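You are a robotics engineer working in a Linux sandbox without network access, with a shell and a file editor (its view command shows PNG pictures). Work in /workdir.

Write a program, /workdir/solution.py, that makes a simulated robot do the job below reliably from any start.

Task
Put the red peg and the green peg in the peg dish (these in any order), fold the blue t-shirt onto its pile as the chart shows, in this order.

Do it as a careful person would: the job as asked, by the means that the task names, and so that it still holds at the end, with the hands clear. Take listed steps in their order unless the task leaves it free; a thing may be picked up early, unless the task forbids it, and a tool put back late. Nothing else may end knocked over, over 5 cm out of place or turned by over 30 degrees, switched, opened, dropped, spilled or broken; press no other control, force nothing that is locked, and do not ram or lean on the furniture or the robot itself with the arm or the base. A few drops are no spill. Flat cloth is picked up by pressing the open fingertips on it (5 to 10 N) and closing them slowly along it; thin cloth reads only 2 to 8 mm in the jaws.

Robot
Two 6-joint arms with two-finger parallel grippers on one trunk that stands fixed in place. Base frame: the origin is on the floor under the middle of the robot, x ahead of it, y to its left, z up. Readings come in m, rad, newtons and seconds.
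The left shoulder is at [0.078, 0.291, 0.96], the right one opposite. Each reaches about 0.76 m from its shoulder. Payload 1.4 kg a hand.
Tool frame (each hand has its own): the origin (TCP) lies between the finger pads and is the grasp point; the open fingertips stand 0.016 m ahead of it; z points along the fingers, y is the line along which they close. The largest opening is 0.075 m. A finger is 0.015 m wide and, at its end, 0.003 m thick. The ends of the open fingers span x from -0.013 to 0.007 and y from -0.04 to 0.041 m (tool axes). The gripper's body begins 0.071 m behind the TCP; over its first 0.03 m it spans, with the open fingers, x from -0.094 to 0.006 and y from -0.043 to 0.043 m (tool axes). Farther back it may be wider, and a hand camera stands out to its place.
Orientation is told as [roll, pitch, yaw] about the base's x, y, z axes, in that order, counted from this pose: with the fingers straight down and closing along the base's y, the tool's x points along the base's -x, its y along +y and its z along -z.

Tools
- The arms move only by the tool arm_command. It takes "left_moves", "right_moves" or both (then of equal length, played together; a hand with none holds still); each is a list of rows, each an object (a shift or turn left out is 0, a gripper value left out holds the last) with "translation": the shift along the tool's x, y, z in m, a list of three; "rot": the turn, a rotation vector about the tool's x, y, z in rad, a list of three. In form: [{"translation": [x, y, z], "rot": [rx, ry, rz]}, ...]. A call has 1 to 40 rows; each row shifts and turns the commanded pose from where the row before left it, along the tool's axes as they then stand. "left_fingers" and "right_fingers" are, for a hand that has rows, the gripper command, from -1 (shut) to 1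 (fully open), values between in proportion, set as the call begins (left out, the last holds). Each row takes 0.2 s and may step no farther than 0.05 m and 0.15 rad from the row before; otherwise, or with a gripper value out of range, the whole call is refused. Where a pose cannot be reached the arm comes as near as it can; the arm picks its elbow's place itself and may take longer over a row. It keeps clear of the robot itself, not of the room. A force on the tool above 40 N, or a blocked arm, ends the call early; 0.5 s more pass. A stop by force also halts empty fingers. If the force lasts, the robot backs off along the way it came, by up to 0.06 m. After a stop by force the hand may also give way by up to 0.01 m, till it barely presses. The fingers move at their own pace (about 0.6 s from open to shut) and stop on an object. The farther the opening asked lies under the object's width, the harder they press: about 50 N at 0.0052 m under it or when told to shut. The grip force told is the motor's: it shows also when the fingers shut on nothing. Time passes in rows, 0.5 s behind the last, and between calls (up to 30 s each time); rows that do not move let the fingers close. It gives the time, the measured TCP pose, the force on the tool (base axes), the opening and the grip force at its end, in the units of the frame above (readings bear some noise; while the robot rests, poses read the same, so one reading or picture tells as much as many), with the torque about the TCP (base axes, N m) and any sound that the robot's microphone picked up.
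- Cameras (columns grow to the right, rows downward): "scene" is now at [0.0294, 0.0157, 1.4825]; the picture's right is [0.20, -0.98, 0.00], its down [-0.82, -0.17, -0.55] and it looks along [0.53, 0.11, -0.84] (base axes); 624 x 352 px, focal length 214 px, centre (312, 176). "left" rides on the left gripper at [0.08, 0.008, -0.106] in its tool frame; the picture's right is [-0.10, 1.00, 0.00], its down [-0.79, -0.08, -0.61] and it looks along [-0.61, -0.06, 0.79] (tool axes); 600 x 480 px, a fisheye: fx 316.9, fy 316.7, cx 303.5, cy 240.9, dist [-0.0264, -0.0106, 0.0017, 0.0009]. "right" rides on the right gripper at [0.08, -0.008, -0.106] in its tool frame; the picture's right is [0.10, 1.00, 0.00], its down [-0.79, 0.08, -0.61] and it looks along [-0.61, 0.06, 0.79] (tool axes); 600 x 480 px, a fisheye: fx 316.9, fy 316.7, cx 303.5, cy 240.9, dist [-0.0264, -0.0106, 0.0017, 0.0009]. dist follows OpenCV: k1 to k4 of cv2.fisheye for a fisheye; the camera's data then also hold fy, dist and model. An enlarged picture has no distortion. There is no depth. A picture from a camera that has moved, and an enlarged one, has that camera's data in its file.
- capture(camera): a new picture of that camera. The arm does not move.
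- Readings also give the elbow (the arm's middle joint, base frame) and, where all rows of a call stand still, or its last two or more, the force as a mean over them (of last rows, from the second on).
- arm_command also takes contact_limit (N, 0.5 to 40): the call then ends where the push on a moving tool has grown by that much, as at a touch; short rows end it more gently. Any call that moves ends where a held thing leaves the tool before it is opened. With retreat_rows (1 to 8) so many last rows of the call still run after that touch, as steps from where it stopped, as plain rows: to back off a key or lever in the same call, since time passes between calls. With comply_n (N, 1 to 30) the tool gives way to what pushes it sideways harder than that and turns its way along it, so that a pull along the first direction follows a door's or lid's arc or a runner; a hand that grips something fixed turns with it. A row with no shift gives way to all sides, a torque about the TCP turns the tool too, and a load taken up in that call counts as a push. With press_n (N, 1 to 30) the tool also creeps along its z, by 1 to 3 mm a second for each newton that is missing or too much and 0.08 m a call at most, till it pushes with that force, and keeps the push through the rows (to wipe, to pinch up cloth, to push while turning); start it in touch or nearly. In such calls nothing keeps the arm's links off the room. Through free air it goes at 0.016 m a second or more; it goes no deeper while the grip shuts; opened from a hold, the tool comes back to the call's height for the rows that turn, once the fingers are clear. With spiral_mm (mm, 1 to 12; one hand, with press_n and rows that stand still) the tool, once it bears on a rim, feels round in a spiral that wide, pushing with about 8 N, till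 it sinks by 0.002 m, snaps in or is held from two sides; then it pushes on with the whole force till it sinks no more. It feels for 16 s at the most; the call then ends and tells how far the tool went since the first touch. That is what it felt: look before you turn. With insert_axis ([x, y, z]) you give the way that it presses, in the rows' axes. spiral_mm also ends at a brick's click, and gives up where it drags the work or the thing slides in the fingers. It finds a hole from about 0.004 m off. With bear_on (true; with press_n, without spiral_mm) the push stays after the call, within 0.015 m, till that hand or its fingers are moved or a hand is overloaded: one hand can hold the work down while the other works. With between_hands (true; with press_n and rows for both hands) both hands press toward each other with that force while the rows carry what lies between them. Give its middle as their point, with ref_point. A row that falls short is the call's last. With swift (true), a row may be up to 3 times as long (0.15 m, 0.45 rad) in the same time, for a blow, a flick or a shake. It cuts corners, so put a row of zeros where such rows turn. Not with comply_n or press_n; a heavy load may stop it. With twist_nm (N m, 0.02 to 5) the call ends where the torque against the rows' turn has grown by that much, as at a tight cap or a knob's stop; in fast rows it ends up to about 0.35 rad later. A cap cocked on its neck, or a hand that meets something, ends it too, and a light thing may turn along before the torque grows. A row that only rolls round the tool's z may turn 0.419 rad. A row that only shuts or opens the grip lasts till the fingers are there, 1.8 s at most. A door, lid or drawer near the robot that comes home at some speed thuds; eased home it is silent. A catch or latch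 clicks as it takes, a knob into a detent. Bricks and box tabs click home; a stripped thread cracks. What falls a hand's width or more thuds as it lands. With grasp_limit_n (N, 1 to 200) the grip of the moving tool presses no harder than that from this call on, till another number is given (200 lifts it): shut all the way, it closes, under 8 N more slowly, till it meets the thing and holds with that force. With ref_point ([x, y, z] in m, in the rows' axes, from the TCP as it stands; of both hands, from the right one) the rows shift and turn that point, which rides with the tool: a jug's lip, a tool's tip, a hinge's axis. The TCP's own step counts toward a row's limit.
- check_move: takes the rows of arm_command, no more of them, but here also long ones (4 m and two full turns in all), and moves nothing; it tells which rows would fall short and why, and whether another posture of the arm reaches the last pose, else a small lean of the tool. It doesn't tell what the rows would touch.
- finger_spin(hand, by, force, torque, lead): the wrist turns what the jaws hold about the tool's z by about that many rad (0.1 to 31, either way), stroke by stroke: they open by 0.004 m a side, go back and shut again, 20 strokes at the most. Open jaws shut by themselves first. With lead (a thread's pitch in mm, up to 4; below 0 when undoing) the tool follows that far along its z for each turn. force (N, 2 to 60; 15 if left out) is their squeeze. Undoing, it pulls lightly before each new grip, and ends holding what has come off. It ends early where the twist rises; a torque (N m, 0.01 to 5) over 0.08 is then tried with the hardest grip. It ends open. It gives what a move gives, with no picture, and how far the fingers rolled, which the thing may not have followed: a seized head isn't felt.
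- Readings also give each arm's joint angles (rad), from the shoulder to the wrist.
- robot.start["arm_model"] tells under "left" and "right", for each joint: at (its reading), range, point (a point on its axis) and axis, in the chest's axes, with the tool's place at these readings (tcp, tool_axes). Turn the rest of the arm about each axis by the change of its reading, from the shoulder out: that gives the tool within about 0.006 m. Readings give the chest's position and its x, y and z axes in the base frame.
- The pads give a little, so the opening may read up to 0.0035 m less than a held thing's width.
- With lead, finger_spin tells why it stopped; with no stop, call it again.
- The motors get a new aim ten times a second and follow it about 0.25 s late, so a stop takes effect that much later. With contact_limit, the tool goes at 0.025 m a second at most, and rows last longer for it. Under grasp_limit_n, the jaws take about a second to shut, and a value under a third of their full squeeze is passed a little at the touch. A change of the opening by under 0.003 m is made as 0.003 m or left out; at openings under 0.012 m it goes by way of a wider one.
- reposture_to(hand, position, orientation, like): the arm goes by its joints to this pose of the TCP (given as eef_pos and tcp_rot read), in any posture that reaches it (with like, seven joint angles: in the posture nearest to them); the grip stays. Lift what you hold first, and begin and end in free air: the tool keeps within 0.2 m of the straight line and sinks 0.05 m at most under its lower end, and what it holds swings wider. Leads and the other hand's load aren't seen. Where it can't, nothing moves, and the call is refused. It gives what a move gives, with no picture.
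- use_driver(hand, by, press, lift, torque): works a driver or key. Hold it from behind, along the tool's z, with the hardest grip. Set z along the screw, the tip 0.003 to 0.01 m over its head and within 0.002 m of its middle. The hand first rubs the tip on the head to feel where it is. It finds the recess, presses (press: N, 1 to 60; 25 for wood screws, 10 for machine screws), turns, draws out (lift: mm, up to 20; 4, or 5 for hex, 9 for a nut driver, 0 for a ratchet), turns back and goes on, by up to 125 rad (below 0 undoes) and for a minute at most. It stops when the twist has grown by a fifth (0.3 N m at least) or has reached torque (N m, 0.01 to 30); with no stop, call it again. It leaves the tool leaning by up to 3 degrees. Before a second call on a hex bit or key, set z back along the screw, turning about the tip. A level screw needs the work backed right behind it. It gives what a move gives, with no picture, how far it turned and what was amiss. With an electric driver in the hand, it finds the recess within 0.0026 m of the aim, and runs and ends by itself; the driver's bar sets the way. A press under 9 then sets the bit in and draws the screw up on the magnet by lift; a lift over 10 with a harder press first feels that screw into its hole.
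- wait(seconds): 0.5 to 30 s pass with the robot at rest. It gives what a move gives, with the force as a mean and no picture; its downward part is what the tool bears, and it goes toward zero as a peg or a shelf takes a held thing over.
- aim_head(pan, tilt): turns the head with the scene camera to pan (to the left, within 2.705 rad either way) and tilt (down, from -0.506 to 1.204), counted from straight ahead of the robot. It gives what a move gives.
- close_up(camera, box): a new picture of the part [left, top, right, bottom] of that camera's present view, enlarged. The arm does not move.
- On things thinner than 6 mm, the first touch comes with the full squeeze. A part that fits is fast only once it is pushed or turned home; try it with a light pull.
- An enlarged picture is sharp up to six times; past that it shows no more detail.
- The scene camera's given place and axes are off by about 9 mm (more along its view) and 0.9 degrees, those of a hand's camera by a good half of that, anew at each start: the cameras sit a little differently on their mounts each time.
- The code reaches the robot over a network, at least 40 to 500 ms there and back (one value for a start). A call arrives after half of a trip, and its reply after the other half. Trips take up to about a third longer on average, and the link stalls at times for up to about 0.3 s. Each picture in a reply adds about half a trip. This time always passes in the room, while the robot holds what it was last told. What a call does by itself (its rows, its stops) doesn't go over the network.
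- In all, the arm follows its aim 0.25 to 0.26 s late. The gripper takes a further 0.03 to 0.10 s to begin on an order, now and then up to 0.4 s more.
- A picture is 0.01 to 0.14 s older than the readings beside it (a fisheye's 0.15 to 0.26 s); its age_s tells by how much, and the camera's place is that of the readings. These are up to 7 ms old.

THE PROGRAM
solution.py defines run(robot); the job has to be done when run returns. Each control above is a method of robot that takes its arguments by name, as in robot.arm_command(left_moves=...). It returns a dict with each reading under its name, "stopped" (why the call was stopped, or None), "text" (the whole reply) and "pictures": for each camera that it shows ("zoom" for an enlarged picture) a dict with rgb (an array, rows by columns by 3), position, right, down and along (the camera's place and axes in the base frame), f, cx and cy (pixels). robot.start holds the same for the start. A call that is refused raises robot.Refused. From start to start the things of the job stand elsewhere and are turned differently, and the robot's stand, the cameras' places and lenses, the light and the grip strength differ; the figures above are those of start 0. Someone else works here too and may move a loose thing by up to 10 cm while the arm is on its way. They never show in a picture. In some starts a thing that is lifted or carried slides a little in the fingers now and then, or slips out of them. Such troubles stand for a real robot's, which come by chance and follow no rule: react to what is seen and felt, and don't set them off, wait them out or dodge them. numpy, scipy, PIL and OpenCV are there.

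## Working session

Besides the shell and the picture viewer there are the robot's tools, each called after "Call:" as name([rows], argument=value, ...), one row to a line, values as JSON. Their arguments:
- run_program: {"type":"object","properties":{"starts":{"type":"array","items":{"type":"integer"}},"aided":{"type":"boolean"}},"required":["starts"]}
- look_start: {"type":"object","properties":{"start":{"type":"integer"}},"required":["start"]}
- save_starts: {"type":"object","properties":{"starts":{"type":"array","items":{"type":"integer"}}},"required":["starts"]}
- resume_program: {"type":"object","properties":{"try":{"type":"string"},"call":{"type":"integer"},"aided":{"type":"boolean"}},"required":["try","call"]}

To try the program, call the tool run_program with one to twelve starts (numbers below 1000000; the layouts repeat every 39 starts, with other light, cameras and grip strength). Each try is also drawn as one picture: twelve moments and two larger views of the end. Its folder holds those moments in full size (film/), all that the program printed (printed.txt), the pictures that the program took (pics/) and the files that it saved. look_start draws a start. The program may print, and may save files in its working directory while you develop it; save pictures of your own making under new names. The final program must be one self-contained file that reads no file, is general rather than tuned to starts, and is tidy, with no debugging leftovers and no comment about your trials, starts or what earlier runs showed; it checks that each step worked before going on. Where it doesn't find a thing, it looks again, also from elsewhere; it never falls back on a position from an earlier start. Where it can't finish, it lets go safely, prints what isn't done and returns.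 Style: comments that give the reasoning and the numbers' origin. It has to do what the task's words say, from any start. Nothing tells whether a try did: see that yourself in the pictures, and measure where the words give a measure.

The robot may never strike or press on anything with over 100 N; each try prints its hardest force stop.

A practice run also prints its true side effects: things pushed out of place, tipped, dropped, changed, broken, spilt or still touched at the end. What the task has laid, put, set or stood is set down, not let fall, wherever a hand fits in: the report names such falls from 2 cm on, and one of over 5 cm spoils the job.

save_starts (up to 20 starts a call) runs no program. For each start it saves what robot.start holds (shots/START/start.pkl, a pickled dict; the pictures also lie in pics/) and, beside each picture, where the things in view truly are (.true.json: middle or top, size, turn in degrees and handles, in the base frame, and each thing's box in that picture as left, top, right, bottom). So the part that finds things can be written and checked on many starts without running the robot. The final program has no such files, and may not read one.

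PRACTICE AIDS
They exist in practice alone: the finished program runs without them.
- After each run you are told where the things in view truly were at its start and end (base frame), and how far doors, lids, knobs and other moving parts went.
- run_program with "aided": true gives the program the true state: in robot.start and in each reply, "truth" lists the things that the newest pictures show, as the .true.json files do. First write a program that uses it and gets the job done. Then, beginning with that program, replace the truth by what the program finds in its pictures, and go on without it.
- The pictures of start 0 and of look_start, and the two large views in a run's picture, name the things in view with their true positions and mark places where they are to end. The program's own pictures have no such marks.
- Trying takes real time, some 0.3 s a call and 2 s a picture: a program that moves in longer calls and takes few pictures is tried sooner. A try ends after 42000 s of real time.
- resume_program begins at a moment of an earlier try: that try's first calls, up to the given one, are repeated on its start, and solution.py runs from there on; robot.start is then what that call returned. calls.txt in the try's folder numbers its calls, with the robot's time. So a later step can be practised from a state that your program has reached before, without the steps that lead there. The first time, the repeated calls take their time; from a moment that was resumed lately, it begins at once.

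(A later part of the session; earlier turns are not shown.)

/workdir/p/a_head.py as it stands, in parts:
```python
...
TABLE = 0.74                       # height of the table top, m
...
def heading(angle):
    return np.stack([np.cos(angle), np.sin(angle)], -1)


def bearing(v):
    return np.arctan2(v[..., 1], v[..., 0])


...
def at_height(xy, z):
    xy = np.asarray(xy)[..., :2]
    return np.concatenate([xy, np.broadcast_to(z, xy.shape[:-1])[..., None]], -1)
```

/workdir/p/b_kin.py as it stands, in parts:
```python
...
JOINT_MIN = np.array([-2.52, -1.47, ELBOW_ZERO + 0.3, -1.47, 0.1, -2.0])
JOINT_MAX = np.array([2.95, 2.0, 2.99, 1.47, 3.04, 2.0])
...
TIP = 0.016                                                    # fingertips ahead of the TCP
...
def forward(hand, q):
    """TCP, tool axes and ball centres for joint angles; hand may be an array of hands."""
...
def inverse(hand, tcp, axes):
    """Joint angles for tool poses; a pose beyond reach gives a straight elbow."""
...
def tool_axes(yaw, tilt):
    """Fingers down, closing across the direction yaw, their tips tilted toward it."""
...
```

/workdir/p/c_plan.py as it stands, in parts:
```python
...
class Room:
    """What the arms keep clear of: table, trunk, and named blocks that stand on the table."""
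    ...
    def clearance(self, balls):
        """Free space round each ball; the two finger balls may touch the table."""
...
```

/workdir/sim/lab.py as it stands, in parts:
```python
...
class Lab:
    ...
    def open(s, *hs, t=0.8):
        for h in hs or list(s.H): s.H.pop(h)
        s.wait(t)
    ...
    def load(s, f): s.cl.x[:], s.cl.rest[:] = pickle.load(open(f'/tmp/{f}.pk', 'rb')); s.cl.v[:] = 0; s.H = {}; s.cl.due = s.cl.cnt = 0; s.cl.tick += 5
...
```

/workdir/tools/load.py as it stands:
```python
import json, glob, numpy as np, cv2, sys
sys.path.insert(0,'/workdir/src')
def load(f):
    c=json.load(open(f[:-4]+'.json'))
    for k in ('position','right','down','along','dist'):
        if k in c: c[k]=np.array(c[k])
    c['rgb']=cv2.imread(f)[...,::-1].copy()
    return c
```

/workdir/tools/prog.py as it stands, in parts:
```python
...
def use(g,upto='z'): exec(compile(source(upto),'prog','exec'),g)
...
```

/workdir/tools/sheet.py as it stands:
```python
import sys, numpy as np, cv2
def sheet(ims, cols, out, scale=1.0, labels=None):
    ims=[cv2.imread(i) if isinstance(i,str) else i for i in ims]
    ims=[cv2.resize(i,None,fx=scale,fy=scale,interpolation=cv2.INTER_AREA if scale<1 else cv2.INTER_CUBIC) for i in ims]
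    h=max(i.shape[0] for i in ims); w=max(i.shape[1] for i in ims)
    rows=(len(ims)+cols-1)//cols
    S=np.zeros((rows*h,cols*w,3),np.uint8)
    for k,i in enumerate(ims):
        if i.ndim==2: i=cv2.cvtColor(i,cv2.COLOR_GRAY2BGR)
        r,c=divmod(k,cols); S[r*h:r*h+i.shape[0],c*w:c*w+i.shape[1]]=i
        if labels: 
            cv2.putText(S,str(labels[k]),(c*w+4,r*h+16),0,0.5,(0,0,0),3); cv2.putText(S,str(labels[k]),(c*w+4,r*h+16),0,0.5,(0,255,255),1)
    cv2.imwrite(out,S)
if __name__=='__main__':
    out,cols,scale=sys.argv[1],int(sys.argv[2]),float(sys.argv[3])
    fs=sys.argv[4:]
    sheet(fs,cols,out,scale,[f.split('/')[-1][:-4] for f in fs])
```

```bash
cd /workdir; cat tools/dev.py; cat sim/emu.py; cat tools/prog.py; diff p/h_fold.py /tmp/h_fold_foldline.py | head -150
```

```text
# ---- development only
import time as _time, builtins as _b, pickle as _pk, traceback as _tb
np.set_printoptions(precision=3, suppress=True, linewidth=220)
_log = open('log.txt', 'w')
_T0 = _time.time(); CAP = 55; import os as _os, re as _re; START = int(_re.findall(r'\d+', _os.getcwd())[-1])
def note(*a): _b.print('   #', *[round(float(x), 4) if isinstance(x, (float, np.floating)) else x for x in a], file=_log, flush=True)
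def dump(name, img): cv2.imwrite(name + '.png', img)
class Spy:
    def __init__(s, r): s.r = r; s.start = r.start; s.Refused = r.Refused; s.n = 0; s.body = None; s.truth = r.start.get('truth'); s.cpu = _time.process_time()
    def __getattr__(s, name):
        def call(**kw):
            if _time.time() - _T0 > CAP * 60: raise TimeoutError('dev cap')
            t = _time.time(); cpu = _time.process_time() - s.cpu; r = getattr(s.r, name)(**kw); s.n += 1; s.truth = r.get('truth', s.truth)
            hs = [h for h in HANDS if h + '_moves' in kw and h + '_eef_pos' in r]
            msg = f"{s.n:3d} t={r.get('t')} cpu {cpu:.1f} real {_time.time() - t:.0f} {name} " + ' '.join(f'{k}={len(v) if "moves" in k else round(v, 2) if isinstance(v, float) else v}' for k, v in kw.items())
            for h in hs: msg += f"\n      {h[0]} p={np.array(r[h + '_eef_pos'])} F={r[h + '_contact_force']} w={r[h + '_gripper_width']}"
            for l in r['text'].split('\n'):
                if l and not l.startswith(('t:', 'chest', 'head', 'left_', 'right_', 'left joints allow', 'right joints allow')) and name not in ('capture', 'close_up'): msg += '\n      !! ' + l[:600]
            _b.print(msg, file=_log, flush=True); s.cpu = _time.process_time(); return r
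        return call
def true(body, name='blue t-shirt'):
    return next((t for t in body.robot.truth or [] if t['name'] == name and 'centre' in t), None)
_send0 = Body._send
def _send1(s, path, hands, opening, **o):
    ok = _send0(s, path, hands, opening, **o)
    note('lag mm', *[((s.pose(h)[0] - forward(h, s.aim[h])[0]) * 1000).round(0) for h in hands], 'mrad', *[((s.aim[h] - s.joints()[h]) * 1000).round(0) for h in hands]); return ok
Body._send = _send1
def run(robot):
    try: main(Spy(robot))
    except Exception: note(_tb.format_exc())
def look(body, tag):
    p = np.array([body.tip(h) for h in BOTH if np.abs(body.aim[h] - PARK[h]).max() > 0.2]); m = p.mean(0)
    c = body.wide.pixels(m - UP * max(m[2] - TABLE - 0.04, 0) / 2 + [0.04, 0, 0]); r = np.array([110, 62]) * (1.4 if m[2] > 1.05 else 1.0)
    body.robot.close_up(camera='scene', box=np.clip([c - r, c + r], 0, [624, 352]).astype(int).ravel().tolist()); tell(body, tag)
def tell(body, tag):
    t = true(body); note('TRUE', tag, t and {k: t.get(k) for k in ('own_corners', 'neck', 'lies_open', 'top_z')}, 'tips', body.tip(0), body.tip(1))
_fs = find_shirt
def find_shirt(body, table, *a):
    r = _fs(body, table, *a); tell(body, 'seen'); return r
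PEEK = False
def peek(body, hands):
    if PEEK:
        for h in hands: body.robot.capture(camera=HANDS[h])
def resumed(robot):
    robot.start = dict(robot.start); robot.start['pictures'] = {h: robot.capture(camera=h)['pictures'][h] for h in HANDS}
    return Body(robot)
# local stand-in for the robot: soft arms, pegs, cloth, simple pictures
import numpy as np, cv2, json, os, sys, pickle, time
sys.path[:0] = ['/workdir/sim', '/workdir/tools']
from draw import *
import cloth, prog
from scipy.spatial.transform import Rotation as Rot
G = {}; prog.use(G, 'c'); forward, inverse, HANDS, DOWN, BOTH, STIFF = (G[k] for k in ('forward', 'inverse', 'HANDS', 'DOWN', 'BOTH', 'STIFFNESS'))
QLO = np.array([-2.583, -1.536, 0.035, -1.536, 0.035, -2.059]); QHI = np.array([3.019, 2.059, 3.054, 1.536, 3.107, 2.059])
def Rz(a): return Rot.from_euler('z', a).as_matrix()
LAYOUTS = pickle.load(open('/workdir/sim/layouts.pkl', 'rb')) if os.path.exists('/workdir/sim/layouts.pkl') else {}
class Emu:
    class Refused(Exception): pass
    def __init__(s, n, out=None, shirt='heap', live=True, **cp):
        s.L = L = pickle.loads(pickle.dumps(LAYOUTS[n % 39])); s.rg = rg = np.random.default_rng(n); s.out = out; s.n = 0; s.t = 0.0; s.live = live; s.awake = 0.0; s.wake = 0; s.notes = []
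        s.st0 = pickle.load(open(f'/workdir/shots/{n % 39}/start.pkl', 'rb'))
        s.cmd = [(np.array(s.st0[h + '_eef_pos']), Rot.from_euler('xyz', s.st0[h + '_tcp_rot']).as_matrix() @ DOWN) for h in HANDS]
        s.qc = np.array([inverse(h, *s.cmd[h]) for h in BOTH]); s.q = s.qc.copy(); s.qf = s.qc.copy(); s.ql = s.qc.copy()
        s.off = rg.normal(size=(2, 6)) * [0.005, 0.006, 0.008, 0.025, 0.025, 0.03]; s.sag = rg.normal(size=(2, 6, 6)) * 0.003
        s.lo = -np.array([5, 11, 18, 5, 9, 7]) * 1e-3 * rg.uniform(0.6, 1.3, (2, 6)); s.hi = np.array([4, 17, 7, 14, 6, 7]) * 1e-3 * rg.uniform(0.6, 1.3, (2, 6))
        s.w = np.full(2, 0.075); s.wc = s.w.copy(); s.F = np.zeros((2, 3)); s.pull = np.zeros((2, 3)); s.hold = [None, None]; s.pan, s.tilt = s.st0['head pan, tilt']
        s.cerr = {c: (rg.normal(size=3) * (0.0055 if c == 'scene' else 0.003), Rot.from_rotvec(rg.normal(size=3) * (0.009 if c == 'scene' else 0.005)).as_matrix()) for c in ('scene', 'left', 'right')}
        s.pegs = [[np.r_[p[:2], 0.748], Rz(p[2])] for p in L['pegs']]
        s.lasttip = np.zeros((2, 2, 2)); s.cl = Cloth(**cp); s.setboxes(); c = L['heap']
        if isinstance(shirt, str):
            X = np.load('/workdir/sim/heap.npy'); s.cl.x[:, :3] = X @ Rz(c[2]).T + [c[0], c[1], 0]
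        elif isinstance(shirt, tuple): s.cl.place(np.array(shirt[:2]), shirt[2], *shirt[3:]); s.cl.settle(0.2)
        s.start = s.reply(); s.start['pictures'] = {c: s.picture(c) for c in ('scene', 'left', 'right')}; s.start['truth'] = s.truth()
    def setboxes(s):
        L = s.L; a, d = L['front']; u = np.array([np.cos(a), np.sin(a), 0]); s.table = (u * (d + 0.39) + [0, 0, 0.72], (0.78, 1.7, 0.04), a)
        s.pile = (np.r_[L['pile'][:2], 0.761], (0.189, 0.229, 0.042), L['pile'][2]); c = L['chart']; s.chart = (np.r_[np.array(c[:2]) + 0.05 * np.array([np.cos(c[2]), np.sin(c[2])]), 0.87], (0.02, 0.42, 0.26), c[2])
        s.cl.boxes([s.table, s.pile, (np.r_[L['dish'][:2], 0.755], (0.13, 0.12, 0.03), L['dish'][2]), s.chart, ((-0.1, 0, 0.885), (0.514, 0.82, 0.02), 0)])
    def true(s, q=None):
        q = s.q if q is None else q; return forward(BOTH, q + s.off + np.einsum('hij,hj->hi', s.sag, q - [0, .6, 1.6, .7, 1.57, 0]))
    def truth(s):
        X = s.cl.x[:, :3].astype(float)
        return [dict(name='blue t-shirt', centre=X.mean(0).round(3).tolist(), top_z=round(X[:, 2].max(), 3), own_corners=[X[KEY[k]].round(3).tolist() for k in ('H1', 'H2', 'S2', 'S1')], neck=((X[KEY['N1']] + X[KEY['N2']]) / 2).round(3).tolist())] + [dict(name=n, centre=np.round(s.L[k][:2], 3).tolist(), turn_deg=round(np.degrees(s.L[k][2]))) for n, k in (('folded blue t-shirt', 'pile'), ('peg dish', 'dish'))]
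    def reply(s, stopped=None):
        p, R, _ = forward(BOTH, s.q); r = dict(t=round(s.t, 1), stopped=stopped, text=stopped or '', pictures={}); s.n += 1
        for h, k in enumerate(HANDS):
            r[k + '_eef_pos'] = p[h].round(4).tolist(); r[k + '_tcp_rot'] = Rot.from_matrix(R[h] @ DOWN.T).as_euler('xyz').round(3).tolist()
            r[k + '_contact_force'] = (s.F[h] + s.rg.normal(size=3) * 1.5).round(1).tolist(); r[k + '_gripper_width'] = round(float(s.w[h]), 4)
        return r
    def inside(s, box, p, m=0.0): return np.all(abs(Rz(box[2]).T @ (p - box[0]))[:2] < np.array(box[1][:2]) / 2 + m)
    def floor(s, p): return 0.782 if s.inside(s.pile, p, -0.012) else 0.74 if s.inside(s.table, p) else 0.0
    def say(s, m):
        if not s.notes or s.notes[-1][1] != m: s.notes.append((round(s.t, 1), m))
    def tick(s):
        dt = 0.05; s.t += dt; old = s.true(); s.ql += (s.qc - s.ql) * 0.3; s.qf = np.clip(s.qf, s.ql - s.hi, s.ql - s.lo); q = s.qf.copy(); s.F[:] = 0
        for h in BOTH:
            z = forward(h, q[h] + 1e-4 * np.vstack([np.zeros(6), np.eye(6)]))[0]; q[h] += ((z[1:] - z[0]) / 1e-4) @ s.pull[h] / STIFF * 0.5
        s.pull *= 0.8
        p, R, B = s.true(q); tip = p + 0.016 * R[..., 2]
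        for h in BOTH:
            pen = s.floor(tip[h]) + 0.001 + 0.007 * abs(R[h, 2, 0]) - tip[h, 2]
            if pen > 0:
                z = forward(h, q[h] + 1e-4 * np.vstack([np.zeros(6), np.eye(6)]))[0][:, 2]; J = (z[1:] - z[0]) / 1e-4; f = pen / (J @ (J / STIFF)); q[h] += f * J / STIFF; s.F[h, 2] = f
                if s.floor(tip[h]) > 0.75 and f > 3: s.say('pressed on the pile')
            if B[h, 2:, 2].min() - 0.018 < 0.738: s.say('body on the table')
            for b in B[h, :3]:
                if s.inside(s.chart, b, 0.01) and b[2] < 1.0: s.say('hit the chart')
        s.q = q; p, R, B = s.true(); w0 = s.w.copy(); A = []
        s.pushed(p, R)
        if G2['arm_gaps'](B[0], B[1]).min() < -0.004: s.say('arms meet')
        for h in BOTH:
            tip = p[h] + 0.016 * R[h, :, 2]; H = s.hold[h]
            if H is None and s.wc[h] < 0.005 and s.w[h] > 0.012: H = s.hold[h] = s.grab(h, p[h], R[h])
            s.w[h] += np.clip(max(s.wc[h], H['w'] if H else 0) - s.w[h], -0.125 * dt, 0.125 * dt)
            if H and s.wc[h] > 0.005 and s.w[h] > H['w'] + 0.004:
                if 'peg' in H:
                    g = s.pegs[H['peg']]; s.say(f'peg let go {1000 * (g[0][2] - 0.748):.0f} mm up'); g[0][2] = 0.75; g[1] = Rz(np.arctan2(g[1][1, 0], g[1][0, 0]))
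                s.hold[h] = H = None
            if H and 'peg' in H: s.pegs[H['peg']] = [p[h] + R[h] @ H['p'], R[h] @ H['R']]
            if H and 'ai' in H:
                f = lambda w: np.clip((H['w0'] - w) / (H['w0'] - H['w']), 0, 1); loc = lambda k: H['a'] + (H['b'] - H['a']) * [k, k, np.sqrt(max(0, 1 - (1 - k) ** 2))]
                A.append((H['ai'], H['aw'], old[0][h] + loc(f(w0[h])) @ old[1][h].T, p[h] + loc(f(s.w[h])) @ R[h].T))
        if A: s.wake = 12
        if s.wake and s.live:
            s.awake += dt
            if A:
                ai, aw, a0, a1 = (np.concatenate([a[k] for a in A]) for k in range(4)); a0, a1 = v4(a0), v4(a1); ai = np.ascontiguousarray(ai.ravel(), 'i'); aw = v4(aw)
                for k in range(5): s.cl.step(ai, aw, a0 + (a1 - a0) * np.float32(k / 5), a0 + (a1 - a0) * np.float32((k + 1) / 5))
            else: s.cl.settle(dt)
            s.wake -= 1 if s.cl.vmax < 0.05 else 0.3; s.wake = max(s.wake, 0)
            if len(A) == 2:
                uv = [UV[a[0]].mean((0, 1)) for a in A]; d = np.linalg.norm(p[0] + 0.012 * R[0, :, 2] - p[1] - 0.012 * R[1, :, 2]); over = d - (np.linalg.norm(uv[0] - uv[1]) - 0.012)
                if over > 0: u = (p[1] - p[0]) / d; s.F[0] += u * over * 250; s.F[1] -= u * over * 250; s.pull += 0.2 * np.array([u, -u]) * over * 400
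                if over > 0.05: s.say('overstretched')
        if s.out and s.wake and round(s.t * 20) % 20 == 0 and os.environ.get('FILM'): cv2.imwrite(f'{s.out}/film_{s.t:05.0f}.png', s.render(look(np.array([1.1, -0.5, 1.35]), (0.38, 0, 0.85), 480, 480, 360), 480, 360, chart=False)[..., ::-1])
    def pushed(s, p, R):
        for key, half, c2 in (('pile', np.array([0.0945, 0.1145]), 0.0064), ('dish', np.array([0.065, 0.06]), 0.003)):
            b = s.L[key]; moved = False
            for it in range(6):
                for h in BOTH:
                    for g in (-1, 1):
                        t = p[h] + R[h] @ [0, g * s.w[h] / 2, 0.016]; Q = Rz(b[2])[:2, :2]; l = Q.T @ (t[:2] - b[:2]); pen = half + 0.004 - abs(l); k = np.argmin(pen)
                        if t[2] > 0.772 or pen.min() <= 0 or pen.min() > 0.02 or (key == 'dish' and s.w[h] < 0.05 and s.hold[h]): continue
                        n = -np.sign(l[k]) * Q[:, k]; v = t[:2] - s.lasttip[h, int(g > 0)]; r = t[:2] - b[:2]; rp = np.array([-r[1], r[0]]); M = np.eye(2) + np.outer(rp, rp) / c2
                        f = np.linalg.solve(M, v * pen[k] / (v @ n)) if it == 0 and v @ n > 0.5 * np.linalg.norm(v) + 1e-9 else n * pen[k] / (n @ M @ n)
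                        if key == 'pile':
                            X = s.cl.x; on = s.inside(s.pile, X[:, :3].mean(0)) and X[:, 2].mean() > 0.78
                            if on: X[:, :2] = (X[:, :2] - b[:2]) @ Rz(rp @ f / c2)[:2, :2].T + b[:2] + f
                        else:
                            for g_ in s.pegs:
                                if np.linalg.norm(g_[0][:2] - b[:2]) < 0.06: g_[0][:2] += f
                        b[0] += f[0]; b[1] += f[1]; b[2] += rp @ f / c2; moved = True
            if moved: s.setboxes()
        s.lasttip = np.array([[(p[h] + R[h] @ [0, g * s.w[h] / 2, 0.016])[:2] for g in (-1, 1)] for h in BOTH])
    def grab(s, h, p, R):
        for k, (c, Q) in enumerate(s.pegs):
            d = R.T @ (c - p)
            u = R.T @ Q[:, 0]; e = d + u * np.clip(-(d - [0, 0, 0.008]) @ u, -0.03, 0.03)
            if abs(e[1]) < s.w[h] / 2 - 0.004 and abs(e[0]) < 0.01 and -0.02 < e[2] < 0.02:
                d[1] = 0; return dict(peg=k, p=d, R=R.T @ Q, w=0.016)
        tip = p + 0.016 * R[:, 2]; w = s.w[h]; us = np.linspace(-0.5, 0.5, 9) * w
        if tip[2] > s.floor(tip) + 0.012: return None
        on = [u for u in us if s.cl.hits(tip + u * R[:, 1])]
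        if len(on) < 3 or s.F[h, 2] < 1.5: s.say('pinch missed'); return None
        ai, aw, a, b, nl = [], [], [], [], []; span = (on[-1] - on[0]) * 0.75
        for f in (-1, -0.45, 0.45, 1):
            for dx in (-0.003, 0.003):
                o = tip + ((on[0] + on[-1]) / 2 + f * span * 0.48) * R[:, 1] + dx * R[:, 0]; hit = s.cl.hits(o); nl.append(len(hit))
                for j, (t, wt, z) in enumerate(hit):
                    ai.append(T[t]); aw.append([*wt, 0.3]); a.append(R.T @ (np.r_[o[:2], z] - p)); b.append([dx, np.sign(f) * (j + 0.55) * s.cl.th, 0.016 - 0.003 - (1 - abs(f)) * span / 2])
        return dict(ai=np.array(ai), aw=np.array(aw), a=np.array(a), b=np.array(b), w0=w, w=min(0.0016 * np.mean(nl), 0.011))
    def arm_command(s, **kw):
        k = 3 if kw.get('swift') else 1; n = max(len(kw.get(h + '_moves', [])) for h in HANDS); assert 1 <= n <= 40; s.idle(0.2)
        for h, name in enumerate(HANDS):
            if name + '_fingers' in kw: assert -1 <= kw[name + '_fingers'] <= 1; s.wc[h] = (kw[name + '_fingers'] + 1) * 0.0375
        for i in range(n):
            q0 = s.qc.copy(); q1 = q0.copy()
            for h, name in enumerate(HANDS):
                if name + '_moves' not in kw: continue
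                r = kw[name + '_moves'][i]; assert np.linalg.norm(r['translation']) <= 0.05 * k and np.linalg.norm(r['rot']) <= 0.15 * k, r
                p, R = s.cmd[h]; s.cmd[h] = (p + R @ r['translation'], R @ Rot.from_rotvec(r['rot']).as_matrix()); q1[h] = np.clip(inverse(h, *s.cmd[h]), QLO, QHI)
                e = forward(h, q1[h])
                if np.linalg.norm(e[0] - s.cmd[h][0]) > 0.002 or abs(e[1] - s.cmd[h][1]).max() > 0.02: s.say('out of reach')
            for j in range(4): s.qc = q0 + (q1 - q0) * (j + 1) / 4; s.tick()
        s.idle(0.5)
        while n == 1 and any(abs(max(s.wc[h], s.hold[h]['w'] if s.hold[h] else 0) - s.w[h]) > 1e-4 for h in BOTH): s.tick()
        return s.reply()
    def idle(s, t):
        for _ in range(round(t * 20)): s.tick()
    def wait(s, seconds): s.idle(seconds); return s.reply()
    def aim_head(s, pan, tilt): s.pan, s.tilt = pan, tilt; s.idle(1); return s.reply()
    def reposture_to(s, hand, position, orientation, like=None):
        h = HANDS.index(hand); s.cmd[h] = (np.array(position), Rot.from_euler('xyz', orientation).as_matrix() @ DOWN); s.qc[h] = inverse(h, *s.cmd[h]); s.idle(2); return s.reply()
    def render(s, c, W, H, chart=True):
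        cv = Canvas(c, W, H); L = s.L; I = np.eye(3)
        cv.box(s.table[0], s.table[1], Rz(s.table[2]), (222, 190, 150), 0.04); cv.box(s.pile[0], s.pile[1], Rz(s.pile[2]), None, 0.02, 10)
        if chart:
            R = Rz(s.chart[2]) @ Rot.from_euler('y', 0.35).as_matrix(); cv.box(s.chart[0], (0.003, 0.42, 0.275), R, (400, 400, 400))
            for k in range(9): cv.box(s.chart[0] + R @ [-0.003, 0, 0.026 * (k - 4)], (0.002, 0.36, 0.003), R, (150, 150, 150))
        d = np.r_[L['dish'][:2], 0.742]; R = Rz(L['dish'][2]); Y = (215, 195, 35); cv.box(d, (0.13, 0.12, 0.004), R, Y)
        for g in (-1, 1): cv.box(d + R @ [0.063 * g, 0, 0.013], (0.004, 0.12, 0.03), R, Y); cv.box(d + R @ [0, 0.058 * g, 0.013], (0.13, 0.004, 0.03), R, Y)
        for (p, R), col in zip(s.pegs, [(170, 30, 25), (40, 130, 35)]): cv.box(p, (0.072, 0.017, 0.016), R, col)
        D = (42, 42, 44); cv.box(np.array([-0.1, 0, 0.885]), (0.514, 0.82, 0.02), I, D); P, RR, B = s.true()
        for h in BOTH:
            p, R = P[h], RR[h]; cv.box(p + R @ [-0.044, 0, -0.086], (0.1, 0.09, 0.03), R, D, 0.015); cv.box(p + R @ [-0.044, 0, -0.15], (0.06, 0.06, 0.1), R, D, 0.02)
            for g in (-1, 1):
                y = s.w[h] / 2; V = np.array([[x, g * (y + dy), z] for z, xs, t in ((0.016, (-0.005, 0.005), 0.003), (-0.071, (-0.06, 0.005), 0.035)) for x in xs for dy in (0, t)])
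                cv.add(p + V @ R.T, np.array([[0, 1, 3], [0, 3, 2], [0, 1, 5], [0, 5, 4], [2, 3, 7], [2, 7, 6], [0, 2, 6], [0, 6, 4], [1, 3, 7], [1, 7, 5]]), np.tile(D, (8, 1)))
            for a, b, col in ((G['WAIST'][h], B[h, -5], (235, 235, 235)), (B[h, -5], B[h, -1], (235, 235, 235)), (B[h, -1], B[h, 10], D)):
                u = (b - a) / np.linalg.norm(b - a); v = np.cross(u, [0.01, 0.02, 1]); v /= np.linalg.norm(v); cv.box((a + b) / 2, (np.linalg.norm(b - a) + 0.04, 0.07, 0.07), np.array([u, v, np.cross(u, v)]).T, col)
        cv.cloth(s.cl.x); return cv.image()
    def picture(s, cam, box=None):
        if cam == 'scene':
            a = np.array([np.cos(s.pan) * np.cos(s.tilt), np.sin(s.pan) * np.cos(s.tilt), -np.sin(s.tilt)]); r = np.array([np.sin(s.pan), -np.cos(s.pan), 0]); W, H = 624, 352
            c = dict(position=np.array([0.03, 0.0, 1.482]), along=a, right=r, down=np.cross(a, r), f=s.st0['pictures']['scene']['f'], cx=312., cy=176.); t = dict(c)
            if box is not None:
                k = min(W / (box[2] - box[0]), H / (box[3] - box[1])); c.update(f=c['f'] * k, cx=(c['cx'] - (box[0] + box[2]) / 2) * k + W / 2, cy=(c['cy'] - (box[1] + box[3]) / 2) * k + H / 2); t = dict(c)
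            t['position'] = c['position'] + s.cerr[cam][0]
            for k in ('along', 'right', 'down'): t[k] = s.cerr[cam][1] @ c[k]
        else:
            h = HANDS.index(cam); c0 = s.st0['pictures'][cam]; W, H = 600, 480; c = {k: v for k, v in c0.items() if k != 'rgb'}; t = dict(c)
            p0, R0 = np.array(s.st0[cam + '_eef_pos']), Rot.from_euler('xyz', s.st0[cam + '_tcp_rot']).as_matrix() @ DOWN
            for o, (p, R, _), e in ((c, forward(BOTH, s.q), (0, np.eye(3))), (t, s.true(), s.cerr[cam])):
                o['position'] = p[h] + R[h] @ (R0.T @ (c0['position'] - p0) + e[0])
                for k in ('along', 'right', 'down'): o[k] = R[h] @ e[1] @ R0.T @ c0[k]
        c['rgb'] = np.clip(cv2.GaussianBlur(s.render(t, W, H), (0, 0), 0.6) + s.rg.normal(size=(H, W, 3)) * 2, 0, 255).astype(np.uint8)
        if s.out: cv2.imwrite(f"{s.out}/{s.n:03d}_{cam if box is None else 'zoom'}.png", c['rgb'][..., ::-1])
        return c
    def capture(s, camera): s.idle(0.3); s.n += 1; r = dict(text='', stopped=None); r['pictures'] = {camera: s.picture(camera)}; r['truth'] = s.truth(); return r
    def close_up(s, camera, box): s.idle(0.3); s.n += 1; r = dict(text='', stopped=None); r['pictures'] = {'zoom': s.picture(camera, box)}; r['truth'] = s.truth(); return r
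G2 = {}; prog.use(G2, 'c')
if __name__ == '__main__':
    src = open(os.environ.get('SOL', '/workdir/solution.py')).read()
    for n in map(int, sys.argv[1:]):
        out = os.environ.get('OUT', f'/tmp/emu/{n}'); os.system(f'rm -rf {out}; mkdir -p {out}'); os.chdir(out); t = time.time()
        e = Emu(n, out, **eval(os.environ.get('EMU', '{}'))); g = {'EMU': e}; exec(compile(src, 'solution.py', 'exec'), g); g['run'](e); e.idle(1); e.capture('scene')
        log = open('log.txt').read() if os.path.exists('log.txt') else ''
        print(n, f't={e.t:.0f} awake {e.awake:.0f} calls {e.n} real {time.time() - t:.0f}', e.notes, 'pegs', [int(1000 * np.linalg.norm(p[0][:2] - e.L['dish'][:2])) for p in e.pegs], log[log.index('Traceback'):][-int(os.environ.get('TB', 400)):] if 'Traceback' in log else '', flush=True)
import glob,sys,json,numpy as np,cv2
sys.path.insert(0,'/workdir/tools')
from load import load
from sheet import sheet
np.set_printoptions(precision=3,suppress=True,linewidth=200)
def source(upto='z'): return ''.join(open(f).read() for f in sorted(glob.glob('/workdir/p/[a-z]_*.py')) if f.split('/')[-1][0]<=upto)
def use(g,upto='z'): exec(compile(source(upto),'prog','exec'),g)
def things(n): return sum((json.load(open(f'/workdir/shots/{n%39}/pics/000_{c}.true.json'))['things'] for c in ('scene','left','right')),[])
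def clear():
    out={}
    for d in sorted(glob.glob('/workdir/runs/005*')+glob.glob('/workdir/runs/009*')):
        out[int(d.split('start')[1])]=sorted(glob.glob(d+'/pics/*_scene.png'))[1]
    return out
def show(m): 
    m=m if m.ndim==3 else np.repeat(m[...,None].astype(np.uint8)*255,3,2)
    return np.ascontiguousarray(m[::-1,::-1,::-1])
101,108c101,102
< def faces_robot(body):
<     """Whether the head sees the print of the shirt that hangs between the hands."""
<     view, shares = body.scene(), np.linspace(0, 1, 100)[:, None]
<     line = body.tip(LEFT) + shares * (body.tip(RIGHT) - body.tip(LEFT))
<     pixels = view.pixels(line - np.linspace(0.03, 0.27, 70)[:, None, None] * UP)
<     columns, rows = np.moveaxis(np.clip(pixels, 0, np.array(view.blue.shape[::-1]) - 1).astype(int), -1, 0)
<     note('print share', view.sun[rows, columns].mean())  #dev
<     return view.sun[rows, columns].mean() > 0.003
---
> def lay_out(body, stage, holds, widest, shift):
>     """Lift the shirt by one side and lay it down toward the robot; the face to the robot goes down.
110,115c104,105
< 
< def lay_out(body, table, stage, sleeve_hand, beyond):
<     """Lay the shirt down toward the robot, held by one side; the face to the robot goes down.
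< 
<     If that is the print, and it is known how far each hand holds it beyond the side seam, they
<     also fold that side back over the shirt. Returns whether they did.
---
>     holds tells how far from the shirt's middle line each hand has it. What hangs over beyond
>     the hands comes to lie on top.
117c107
<     spread = hang_out(body, stage.at(0.255), stage.along, TABLE + 0.43, 0.38)
---
>     spread = hang_out(body, stage.at(0.26), stage.along, TABLE + 0.3 + max(holds), widest)
119,120c109
<     folding = beyond is not None and faces_robot(body)
<     fold, tracks, alongs = -FOLDED_WIDTH / 2, {}, SIDE * spread / 2 - 0.025 * SIDE[sleeve_hand]
---
>     tracks, turns = {}, {}
122,144c111,117
<         hold = HALF_BODY - 0.01 + beyond[hand] if beyond else SLEEVE_HOLD if hand == sleeve_hand else HEM_HOLD
<         # The hands run ahead of the cloth at first, so that its far tips are drawn out flat.
<         way = [(0.255, 0.255 + hold), (0.23, 0.215 + hold), (-0.02, 0.07 + hold), (fold - 0.01, hold + fold + 0.01)]
<         if not folding:
<             way.append((fold - 0.02, 0.015))
<         tracks[hand] = [at_height(stage.at(out, alongs[hand]), TABLE + TIP + height) for out, height in way]
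<     carry(body, tracks, speed=0.3)
<     if folding:
<         edge, out, seen = straight_side(find_shirt(body, table, stage.middle)[1], stage.out)
<         note('far seam', (edge - stage.middle) @ stage.out, np.degrees(bearing(out) - bearing(stage.out)), 'seen', seen)  #dev
<         if seen < 0.05 or (edge - stage.middle) @ stage.out < 0.07:
<             edge, out = stage.at(0.137), stage.out
<         spots = {}
<         for hand in BOTH:
<             tip = body.tip(hand)
<             short = ((edge + np.median(body.offsets[hand], 0) - tip[:2]) @ out - FOLDED_WIDTH + beyond[hand]
<                      - NEAR_LOOP[int(hand == sleeve_hand)])
<             spots[hand], tracks[hand] = tip[:2] + short * out, [at_height(tip[:2] + 0.8 * short * out, TABLE + 0.05)]
<             note('near fold', hand, 'beyond', beyond[hand], 'short', short, 'edge', (edge - stage.middle) @ out)  #dev
<         carry(body, tracks, speed=0.15)
<         carry(body, {hand: [at_height(spot, TABLE + TIP + 0.012)] for hand, spot in spots.items()}, speed=0.15)
<         look(body, 'down')  #dev
<     let_go(body, BOTH)
---
>         # The way falls by less than 45 degrees, so that the cloth is drawn out flat.
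>         way = [(0.26, 0.275 + holds[hand]), (0.23, 0.225 + holds[hand]), (-0.095, max(holds[hand] - 0.08, 0.018)), (-0.105, 0.01)]
>         tracks[hand] = [at_height(stage.at(out, SIDE[hand] * spread / 2 + shift), TABLE + TIP + height) for out, height in way]
>         turns[hand] = leaned(body.pinched[hand], -stage.out, LAY_LEAN)
>     carry(body, tracks, turns, speed=0.3)
>     look(body, 'down')  #dev
>     let_go(body, BOTH, 0.025)
146c119,130
<     return folding
---
> 
> 
> def fold_line(cloth, out, sleeve_hand):
>     """Picks at both ends of the line on which the far side is to be folded, or None if it is not smooth."""
>     seam, out, straight = straight_side(cloth, out)
>     up = SIDE[sleeve_hand] * across(out)
>     line = seam - (HALF_BODY - FOLDED_WIDTH / 2) * out + np.arange(-0.4, 0.4, CELL)[:, None] * up
>     line = line[sample(cloth.astype(float), line) > 0.5]
>     note('fold line', len(line) * CELL, 'seam', straight)  #dev
>     if straight < 0.12 or abs(len(line) * CELL - 0.41) > 0.035:
>         return None
>     return {1 - sleeve_hand: (line[0] + 0.018 * up, bearing(out), 0.4), sleeve_hand: (line[-1] - 0.022 * up, bearing(out), 0.4)}
203,205c187,188
<     chest = points[np.abs(points @ up - (long / 2 - 0.05)) < 0.012] @ across(up)
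<     for hand, edge in zip(BOTH, np.percentile(chest, [1, 99])):
<         aside = edge + SIDE[hand] * SHOULDER_IN
---
>     for hand in BOTH:
>         aside = -SIDE[hand] * (wide / 2 - SHOULDER_IN)
207c190
<         picks[hand] = (middle + aside * across(up) + (top - SHOULDER_DOWN) * up, bearing(up) - SIDE[hand] * 0.7, 0.3)
---
>         picks[hand] = (middle + aside * across(up) + (top - SHOULDER_DOWN) * up, bearing(up) - SIDE[hand] * 0.3, 0.6)
341c324
<                 picks = far_corners(cloth, stage.out, sleeve_hand)
---
>                 picks = fold_line(cloth, stage.out, sleeve_hand)
343,344c326,327
<                 seam, out, _ = straight_side(cloth, stage.out)
<                 beyond = {hand: np.clip((point - seam) @ out, -0.03, 0.06) for hand, point in pinch(body, cloth, picks).items()}
---
>                 points = pinch(body, cloth, picks)
>                 lay_out(body, stage, [FOLDED_WIDTH / 2] * 2, length(points[LEFT] - points[RIGHT]) + 0.01, 0.0)
346,347c329
<                 sleeve_hand, beyond = take_a_side(body, table, stage), None
<             if not lay_out(body, table, stage, sleeve_hand, beyond):
---
>                 sleeve_hand = take_a_side(body, table, stage)
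```

View /workdir/start0/pics/000_scene.png

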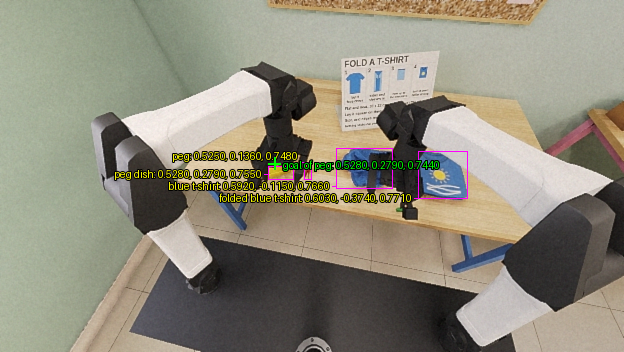

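```bash
cd /workdir; python - <<'E'
import pickle,numpy as np
L=pickle.load(open('sim/layouts.pkl','rb'))
for n in sorted(L):
    l=L[n]; p=l['pile']; r=np.hypot(p[0]-.06,p[1]+.3)
    print(n,'front %.2f a %.0f'%(l['front'][1],np.degrees(l['front'][0])),'pile %.2f %.2f %4.0f r %.2f'%(p[0],p[1],np.degrees(p[2]),r),'dish %.2f %.2f %4.0f'%(l['dish'][0],l['dish'][1],np.degrees(l['dish'][2])),'heap %.2f %.2f'%tuple(l['heap'][:2]),'chart %.2f %.2f %.0f'%(l['chart'][0],l['chart'][1],np.degrees(l['chart'][2])))
E
grep "#" /tmp/emu/19/log.txt | grep -v "lag\|fault\|mount" | cut -c1-220 | head -70
```

```text
0 front 0.38 a 1 pile 0.60 -0.37  -88 r 0.55 dish 0.53 0.28  -62 heap 0.59 -0.12 chart 0.85 -0.16 20
1 front 0.34 a 1 pile 0.52 -0.21  -94 r 0.47 dish 0.45 0.46 -177 heap 0.60 0.18 chart 0.85 0.13 7
2 front 0.24 a 0 pile 0.46 -0.34  -86 r 0.40 dish 0.48 0.43  -90 heap 0.46 0.10 chart 0.77 -0.07 13
3 front 0.19 a 0 pile 0.37 -0.47  -93 r 0.35 dish 0.28 0.13   97 heap 0.42 -0.11 chart 0.62 -0.15 -15
4 front 0.28 a 1 pile 0.54 -0.37 -101 r 0.49 dish 0.45 0.41 -170 heap 0.47 -0.05 chart 0.79 0.05 15
5 front 0.22 a -1 pile 0.47 -0.34  -71 r 0.41 dish 0.48 0.43  -90 heap 0.44 0.11 chart 0.75 -0.02 9
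6 front 0.30 a 0 pile 0.64 -0.37  -78 r 0.58 dish 0.37 0.46    1 heap 0.54 0.01 chart 0.81 0.05 -14
7 front 0.33 a -0 pile 0.56 -0.38  -96 r 0.51 dish 0.46 0.35   75 heap 0.57 -0.11 chart 0.87 -0.08 5
8 front 0.18 a -0 pile 0.42 -0.22  -77 r 0.36 dish 0.25 0.53  -97 heap 0.45 0.16 chart 0.68 0.12 -19
9 front 0.21 a 0 pile 0.46 -0.29 -117 r 0.40 dish 0.38 0.35   86 heap 0.49 0.11 chart 0.67 0.24 -7
10 front 0.26 a -1 pile 0.56 -0.24  -66 r 0.50 dish 0.34 0.43   71 heap 0.49 0.16 chart 0.76 0.18 -1
11 front 0.21 a 1 pile 0.41 -0.15  -73 r 0.38 dish 0.36 0.47    2 heap 0.46 0.09 chart 0.76 0.20 -4
12 front 0.10 a 0 pile 0.41 -0.12  -83 r 0.39 dish 0.30 0.39  138 heap 0.40 0.12 chart 0.64 0.20 2
13 front 0.23 a 0 pile 0.43 -0.19  -89 r 0.39 dish 0.37 0.49  115 heap 0.49 0.04 chart 0.73 -0.03 19
14 front 0.20 a 1 pile 0.36 -0.25 -102 r 0.31 dish 0.35 0.56   93 heap 0.45 0.17 chart 0.70 0.15 5
15 front 0.25 a -1 pile 0.46 -0.39  -88 r 0.41 dish 0.48 0.33  -90 heap 0.39 -0.05 chart 0.74 -0.08 -12
16 front 0.22 a 1 pile 0.45 -0.55  -90 r 0.47 dish 0.40 0.11  -28 heap 0.43 -0.19 chart 0.70 -0.30 20
17 front 0.23 a -1 pile 0.56 -0.49 -105 r 0.53 dish 0.48 0.23  -90 heap 0.44 -0.10 chart 0.77 -0.04 -8
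18 front 0.10 a 0 pile 0.42 -0.14  -73 r 0.39 dish 0.38 0.53  -90 heap 0.41 0.11 chart 0.66 0.04 10
19 front 0.24 a -1 pile 0.47 -0.41 -120 r 0.43 dish 0.48 0.33  -90 heap 0.46 0.00 chart 0.76 -0.01 -16
20 front 0.24 a 0 pile 0.52 -0.41  -91 r 0.47 dish 0.36 0.33  127 heap 0.46 -0.08 chart 0.74 0.00 -15
21 front 0.10 a 0 pile 0.46 -0.10  -92 r 0.45 dish 0.34 0.39 -169 heap 0.36 0.13 chart 0.75 0.11 9
22 front 0.15 a -45 pile 0.11 -0.41 -141 r 0.12 dish 0.61 0.20    9 heap 0.42 -0.19 chart 0.55 -0.42 -26
23 front 0.24 a -45 pile 0.24 -0.45 -119 r 0.24 dish 0.68 0.11  166 heap 0.46 -0.23 chart 0.62 -0.41 -31
24 front 0.29 a 1 pile 0.56 -0.23 -108 r 0.50 dish 0.53 0.53  -90 heap 0.56 0.17 chart 0.85 0.23 10
25 front 0.20 a 0 pile 0.48 -0.33  -83 r 0.42 dish 0.43 0.43  -90 heap 0.44 0.13 chart 0.69 0.09 -17
26 front 0.27 a 0 pile 0.46 -0.25  -77 r 0.40 dish 0.42 0.39  -38 heap 0.52 0.06 chart 0.77 0.20 -6
27 front 0.24 a 0 pile 0.51 -0.27 -111 r 0.45 dish 0.48 0.38  -90 heap 0.46 0.03 chart 0.73 -0.05 16
28 front 0.29 a 0 pile 0.65 -0.37  -81 r 0.59 dish 0.53 0.38  -90 heap 0.51 0.06 chart 0.81 0.05 13
29 front 0.34 a -45 pile 0.17 -0.65 -140 r 0.37 dish 0.64 0.02   63 heap 0.51 -0.35 chart 0.62 -0.64 -56
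30 front 0.28 a -1 pile 0.53 -0.40  -90 r 0.48 dish 0.41 0.26  -99 heap 0.51 -0.04 chart 0.75 -0.14 10
31 front 0.29 a 0 pile 0.51 -0.25 -112 r 0.46 dish 0.41 0.55 -131 heap 0.56 0.15 chart 0.76 0.06 -8
32 front 0.10 a 0 pile 0.43 -0.35  -88 r 0.37 dish 0.38 0.38  -90 heap 0.40 -0.02 chart 0.63 -0.01 -7
33 front 0.22 a -46 pile 0.15 -0.51 -143 r 0.23 dish 0.49 -0.06  156 heap 0.36 -0.34 chart 0.49 -0.46 -46
34 front 0.28 a -1 pile 0.57 -0.10 -104 r 0.55 dish 0.52 0.50   90 heap 0.55 0.20 chart 0.80 0.19 -3
35 front 0.28 a -0 pile 0.56 -0.34  -59 r 0.51 dish 0.53 0.43  -90 heap 0.49 0.08 chart 0.81 0.12 16
36 front 0.22 a -1 pile 0.39 -0.52 -115 r 0.40 dish 0.48 0.23  -90 heap 0.41 -0.16 chart 0.75 -0.29 9
37 front 0.19 a 0 pile 0.41 -0.38 -102 r 0.36 dish 0.43 0.38  -90 heap 0.45 0.00 chart 0.66 0.01 -15
38 front 0.19 a 0 pile 0.45 -0.42  -88 r 0.40 dish 0.43 0.28  -90 heap 0.43 -0.06 chart 0.69 -0.21 6
   # pile [ 0.466 -0.419] -31.4484 0.195 0.26
   # TRUE pile [('folded', [0.475, -0.41], -120), ('peg di', [0.48, 0.33], -90)]
   # GOAL [ 0.466 -0.539] -31.4484
   # pile [ 0.466 -0.419] -32.0213 0.1949 0.26
   # TRUE pile [('folded', [0.475, -0.41], -120), ('peg di', [0.48, 0.33], -90)]
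   # push pile side 3 slant 0.5 way 0.116 turn 0.0 expect [ 0.459 -0.535] -32.0213 hand 1 opening 0.075
   # pile [ 0.45  -0.546] -36.032 0.1991 0.2643
   # TRUE pile [('folded', [0.461, -0.536], -124), ('peg di', [0.48, 0.33], -90)]
   # push pile side 1 slant -0.5 way 0.0172 turn 0.0575 expect [ 0.466 -0.539] -32.7393 hand 1 opening 0.075
   # pile [ 0.453 -0.546] -35.4591 0.1993 0.2646
   # TRUE pile [('folded', [0.463, -0.536], -124), ('peg di', [0.48, 0.33], -90)]
   # push pile side 1 slant -0.5 way 0.0172 turn 0.0575 expect [ 0.468 -0.538] -32.1664 hand 1 opening 0.075
   # pile [ 0.454 -0.544] -35.4591 0.1992 0.2645
   # TRUE pile [('folded', [0.465, -0.534], -123), ('peg di', [0.48, 0.33], -90)]
   # push pile side 1 slant -0.5 way 0.0131 turn 0.0438 expect [ 0.466 -0.539] -32.9514 hand 1 opening 0.075
   # pile [ 0.454 -0.544] -35.4591 0.1995 0.2643
   # TRUE pile [('folded', [0.465, -0.534], -123), ('peg di', [0.48, 0.33], -90)]
   # push pile side 1 slant -0.5 way 0.0131 turn 0.0438 expect [ 0.466 -0.539] -32.9514 hand 1 opening 0.075
   # pile [ 0.454 -0.544] -34.8861 0.1996 0.2642
   # TRUE pile [('folded', [0.465, -0.534], -123), ('peg di', [0.48, 0.33], -90)]
   # push pile side 1 slant -0.5 way 0.0131 turn 0.0438 expect [ 0.466 -0.539] -32.3784 hand 1 opening 0.075
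   # pile [ 0.454 -0.544] -34.8861 0.1996 0.2642
   # TRUE pile [('folded', [0.465, -0.534], -123), ('peg di', [0.48, 0.33], -90)]
   # left over 0.0184
   # GOAL [ 0.42  -0.429] 8.5944
   # pile [ 0.454 -0.544] -35.4591 0.1995 0.2643
   # TRUE pile [('folded', [0.465, -0.534], -123), ('peg di', [0.48, 0.33], -90)]
   # push pile side 1 slant 0.5 way 0.116 turn 0.3867 expect [ 0.468 -0.429] -13.3036 hand 1 opening 0.075
   # pile [ 0.47  -0.435] -15.4056 0.2045 0.257
   # TRUE pile [('folded', [0.478, -0.426], -105), ('peg di', [0.48, 0.33], -90)]
   # push pile side 3 slant -0.5 way 0.039 turn 0.1301 expect [ 0.443 -0.463] -7.9517 hand 1 opening 0.075
   # pile [ 0.44  -0.468] -10.8219 0.2099 0.254
   # TRUE pile [('folded', [0.448, -0.459], -99), ('peg di', [0.48, 0.33], -90)]
   # push pile side 1 slant 0.5 way 0.0512 turn 0.1708 expect [ 0.425 -0.419] -1.0348 hand 1 opening 0.0406
   # pile [ 0.435 -0.42 ] -6.8112 0.2091 0.2514
   # TRUE pile [('folded', [0.442, -0.412], -96), ('peg di', [0.48, 0.33], -90)]
   # push pile side 3 slant -0.5 way 0.0172 turn 0.0575 expect [ 0.425 -0.434] -3.5185 hand 1 opening 0.075
   # pile [ 0.422 -0.435] -5.0923 0.2108 0.2504
   # TRUE pile [('folded', [0.429, -0.427], -94), ('peg di', [0.48, 0.33], -90)]
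   # push pile side 1 slant 0.3333 way 0.01 turn 0.0333 expect [ 0.419 -0.426] -3.1825 hand 1 opening 0.075
   # pile [ 0.421 -0.431] -5.6653 0.2105 0.2503
   # TRUE pile [('folded', [0.428, -0.423], -94), ('peg di', [0.48, 0.33], -90)]
   # left over 0.027
   # GOAL [ 0.466 -0.419] -31.4484
   # pile [ 0.421 -0.431] -5.6653 0.2105 0.2504
   # TRUE pile [('folded', [0.428, -0.423], -94), ('peg di', [0.48, 0.33], -90)]
   # push pile side 0 slant 0.3333 way 0.0512 turn -0.1708 expect [ 0.471 -0.419] -15.4524 hand 1 opening 0.075
   # pile [ 0.461 -0.43 ] -16.5515 0.2044 0.2567
   # TRUE pile [('folded', [0.469, -0.421], -105), ('peg di', [0.48, 0.33], -90)]
   # push pile side 1 slant -0.1667 way 0.0131 turn -0.0438 expect [ 0.466 -0.418] -19.0592 hand 1 opening 0.075
   # pile [ 0.464 -0.424] -18.2703 0.2031 0.2572
   # TRUE pile [('folded', [0.472, -0.415], -107), ('peg di', [0.48, 0.33], -90)]
   # left over 0.0287
   # dish [0.473 0.323] 0.0 0.1396 0.1354
   # TRUE dish [('folded', [0.472, -0.415], -107), ('peg di', [0.48, 0.33], -90)]
   # GOAL [0.473 0.483]
   # dish [0.473 0.323] 0.0 0.1396 0.1354
   # TRUE dish [('folded', [0.472, -0.415], -107), ('peg di', [0.48, 0.33], -90)]
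   # push dish side 1 slant -0.5 way 0.1523 turn 0.0 expect [0.546 0.457] 0.0 hand 0 opening 0.0276
   # dish [0.542 0.444] -8.0214 0.1457 0.1364
   # TRUE dish [('folded', [0.472, -0.415], -107), ('peg di', [0.55, 0.456], -97)]
   # push dish side 1 slant 0.5 way 0.0673 turn 0.1121 expect [0.518 0.507] -1.596 hand 0 opening 0.075
   # dish [0.54  0.494] -22.3454 0.15 0.1299
   # TRUE dish [('folded', [0.472, -0.415], -107), ('peg di', [0.547, 0.507], -110)]
   # left over 0.0792
   # GOAL [0.473 0.323]
   # dish [0.539 0.494] -22.3454 0.15 0.1297
   # TRUE dish [('folded', [0.472, -0.415], -107), ('peg di', [0.547, 0.507], -110)]
   # left over 0.1952
   # ALL DONE
```

```bash
cd /workdir; cat > /tmp/t.py <<'E'
import sys; sys.path.insert(0,'/workdir/tools')
import prog,numpy as np
G={}; prog.use(G,'g'); globals().update(G)
room=Room()
# max radius of a push contact vs push direction (relative to the radial direction), for each lead
for lead in (0.0,-0.15,-0.25,-0.45,0.45,0.7):
  row=[]
  for d in range(-180,180,30):
    inward=heading(np.radians(d)); best=0
    lean=np.linspace(-0.9,0.9,13)
    axes=tool_axes(bearing(inward)+np.pi*(lead<=0),lead+0*lean)
    axes=Rotation.from_rotvec(np.outer(lean,at_height(inward,0.0))).as_matrix()@axes
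    for r in np.arange(0.3,0.8,0.01):
        tips=np.array([0.06+r,-0.3,TABLE+0.012])
        q=inverse(1,tips-TIP*axes[...,2],axes); spare=np.minimum(q-JOINT_MIN,JOINT_MAX-q).min(-1)
        free=room.clearance(forward(1,q)[2]).min(-1)
        if ((spare>0.0)&(free>0.004)).any(): best=r
    row.append(best)
  print(lead,np.array(row))
print(np.arange(-180,180,30))
E
python /tmp/t.py
```

```text
0.0 [0.48 0.56 0.67 0.72 0.72 0.   0.   0.   0.72 0.72 0.67 0.56]
-0.15 [0.44 0.51 0.64 0.71 0.73 0.3  0.   0.3  0.73 0.71 0.64 0.51]
-0.25 [0.42 0.48 0.61 0.7  0.74 0.3  0.   0.3  0.74 0.7  0.61 0.48]
-0.45 [0.36 0.42 0.54 0.66 0.72 0.   0.   0.   0.72 0.66 0.54 0.42]
0.45 [0.   0.   0.   0.72 0.73 0.68 0.6  0.68 0.73 0.72 0.   0.  ]
0.7 [0.   0.   0.   0.7  0.74 0.72 0.66 0.72 0.74 0.7  0.   0.  ]
[-180 -150 -120  -90  -60  -30    0   30   60   90  120  150]
```

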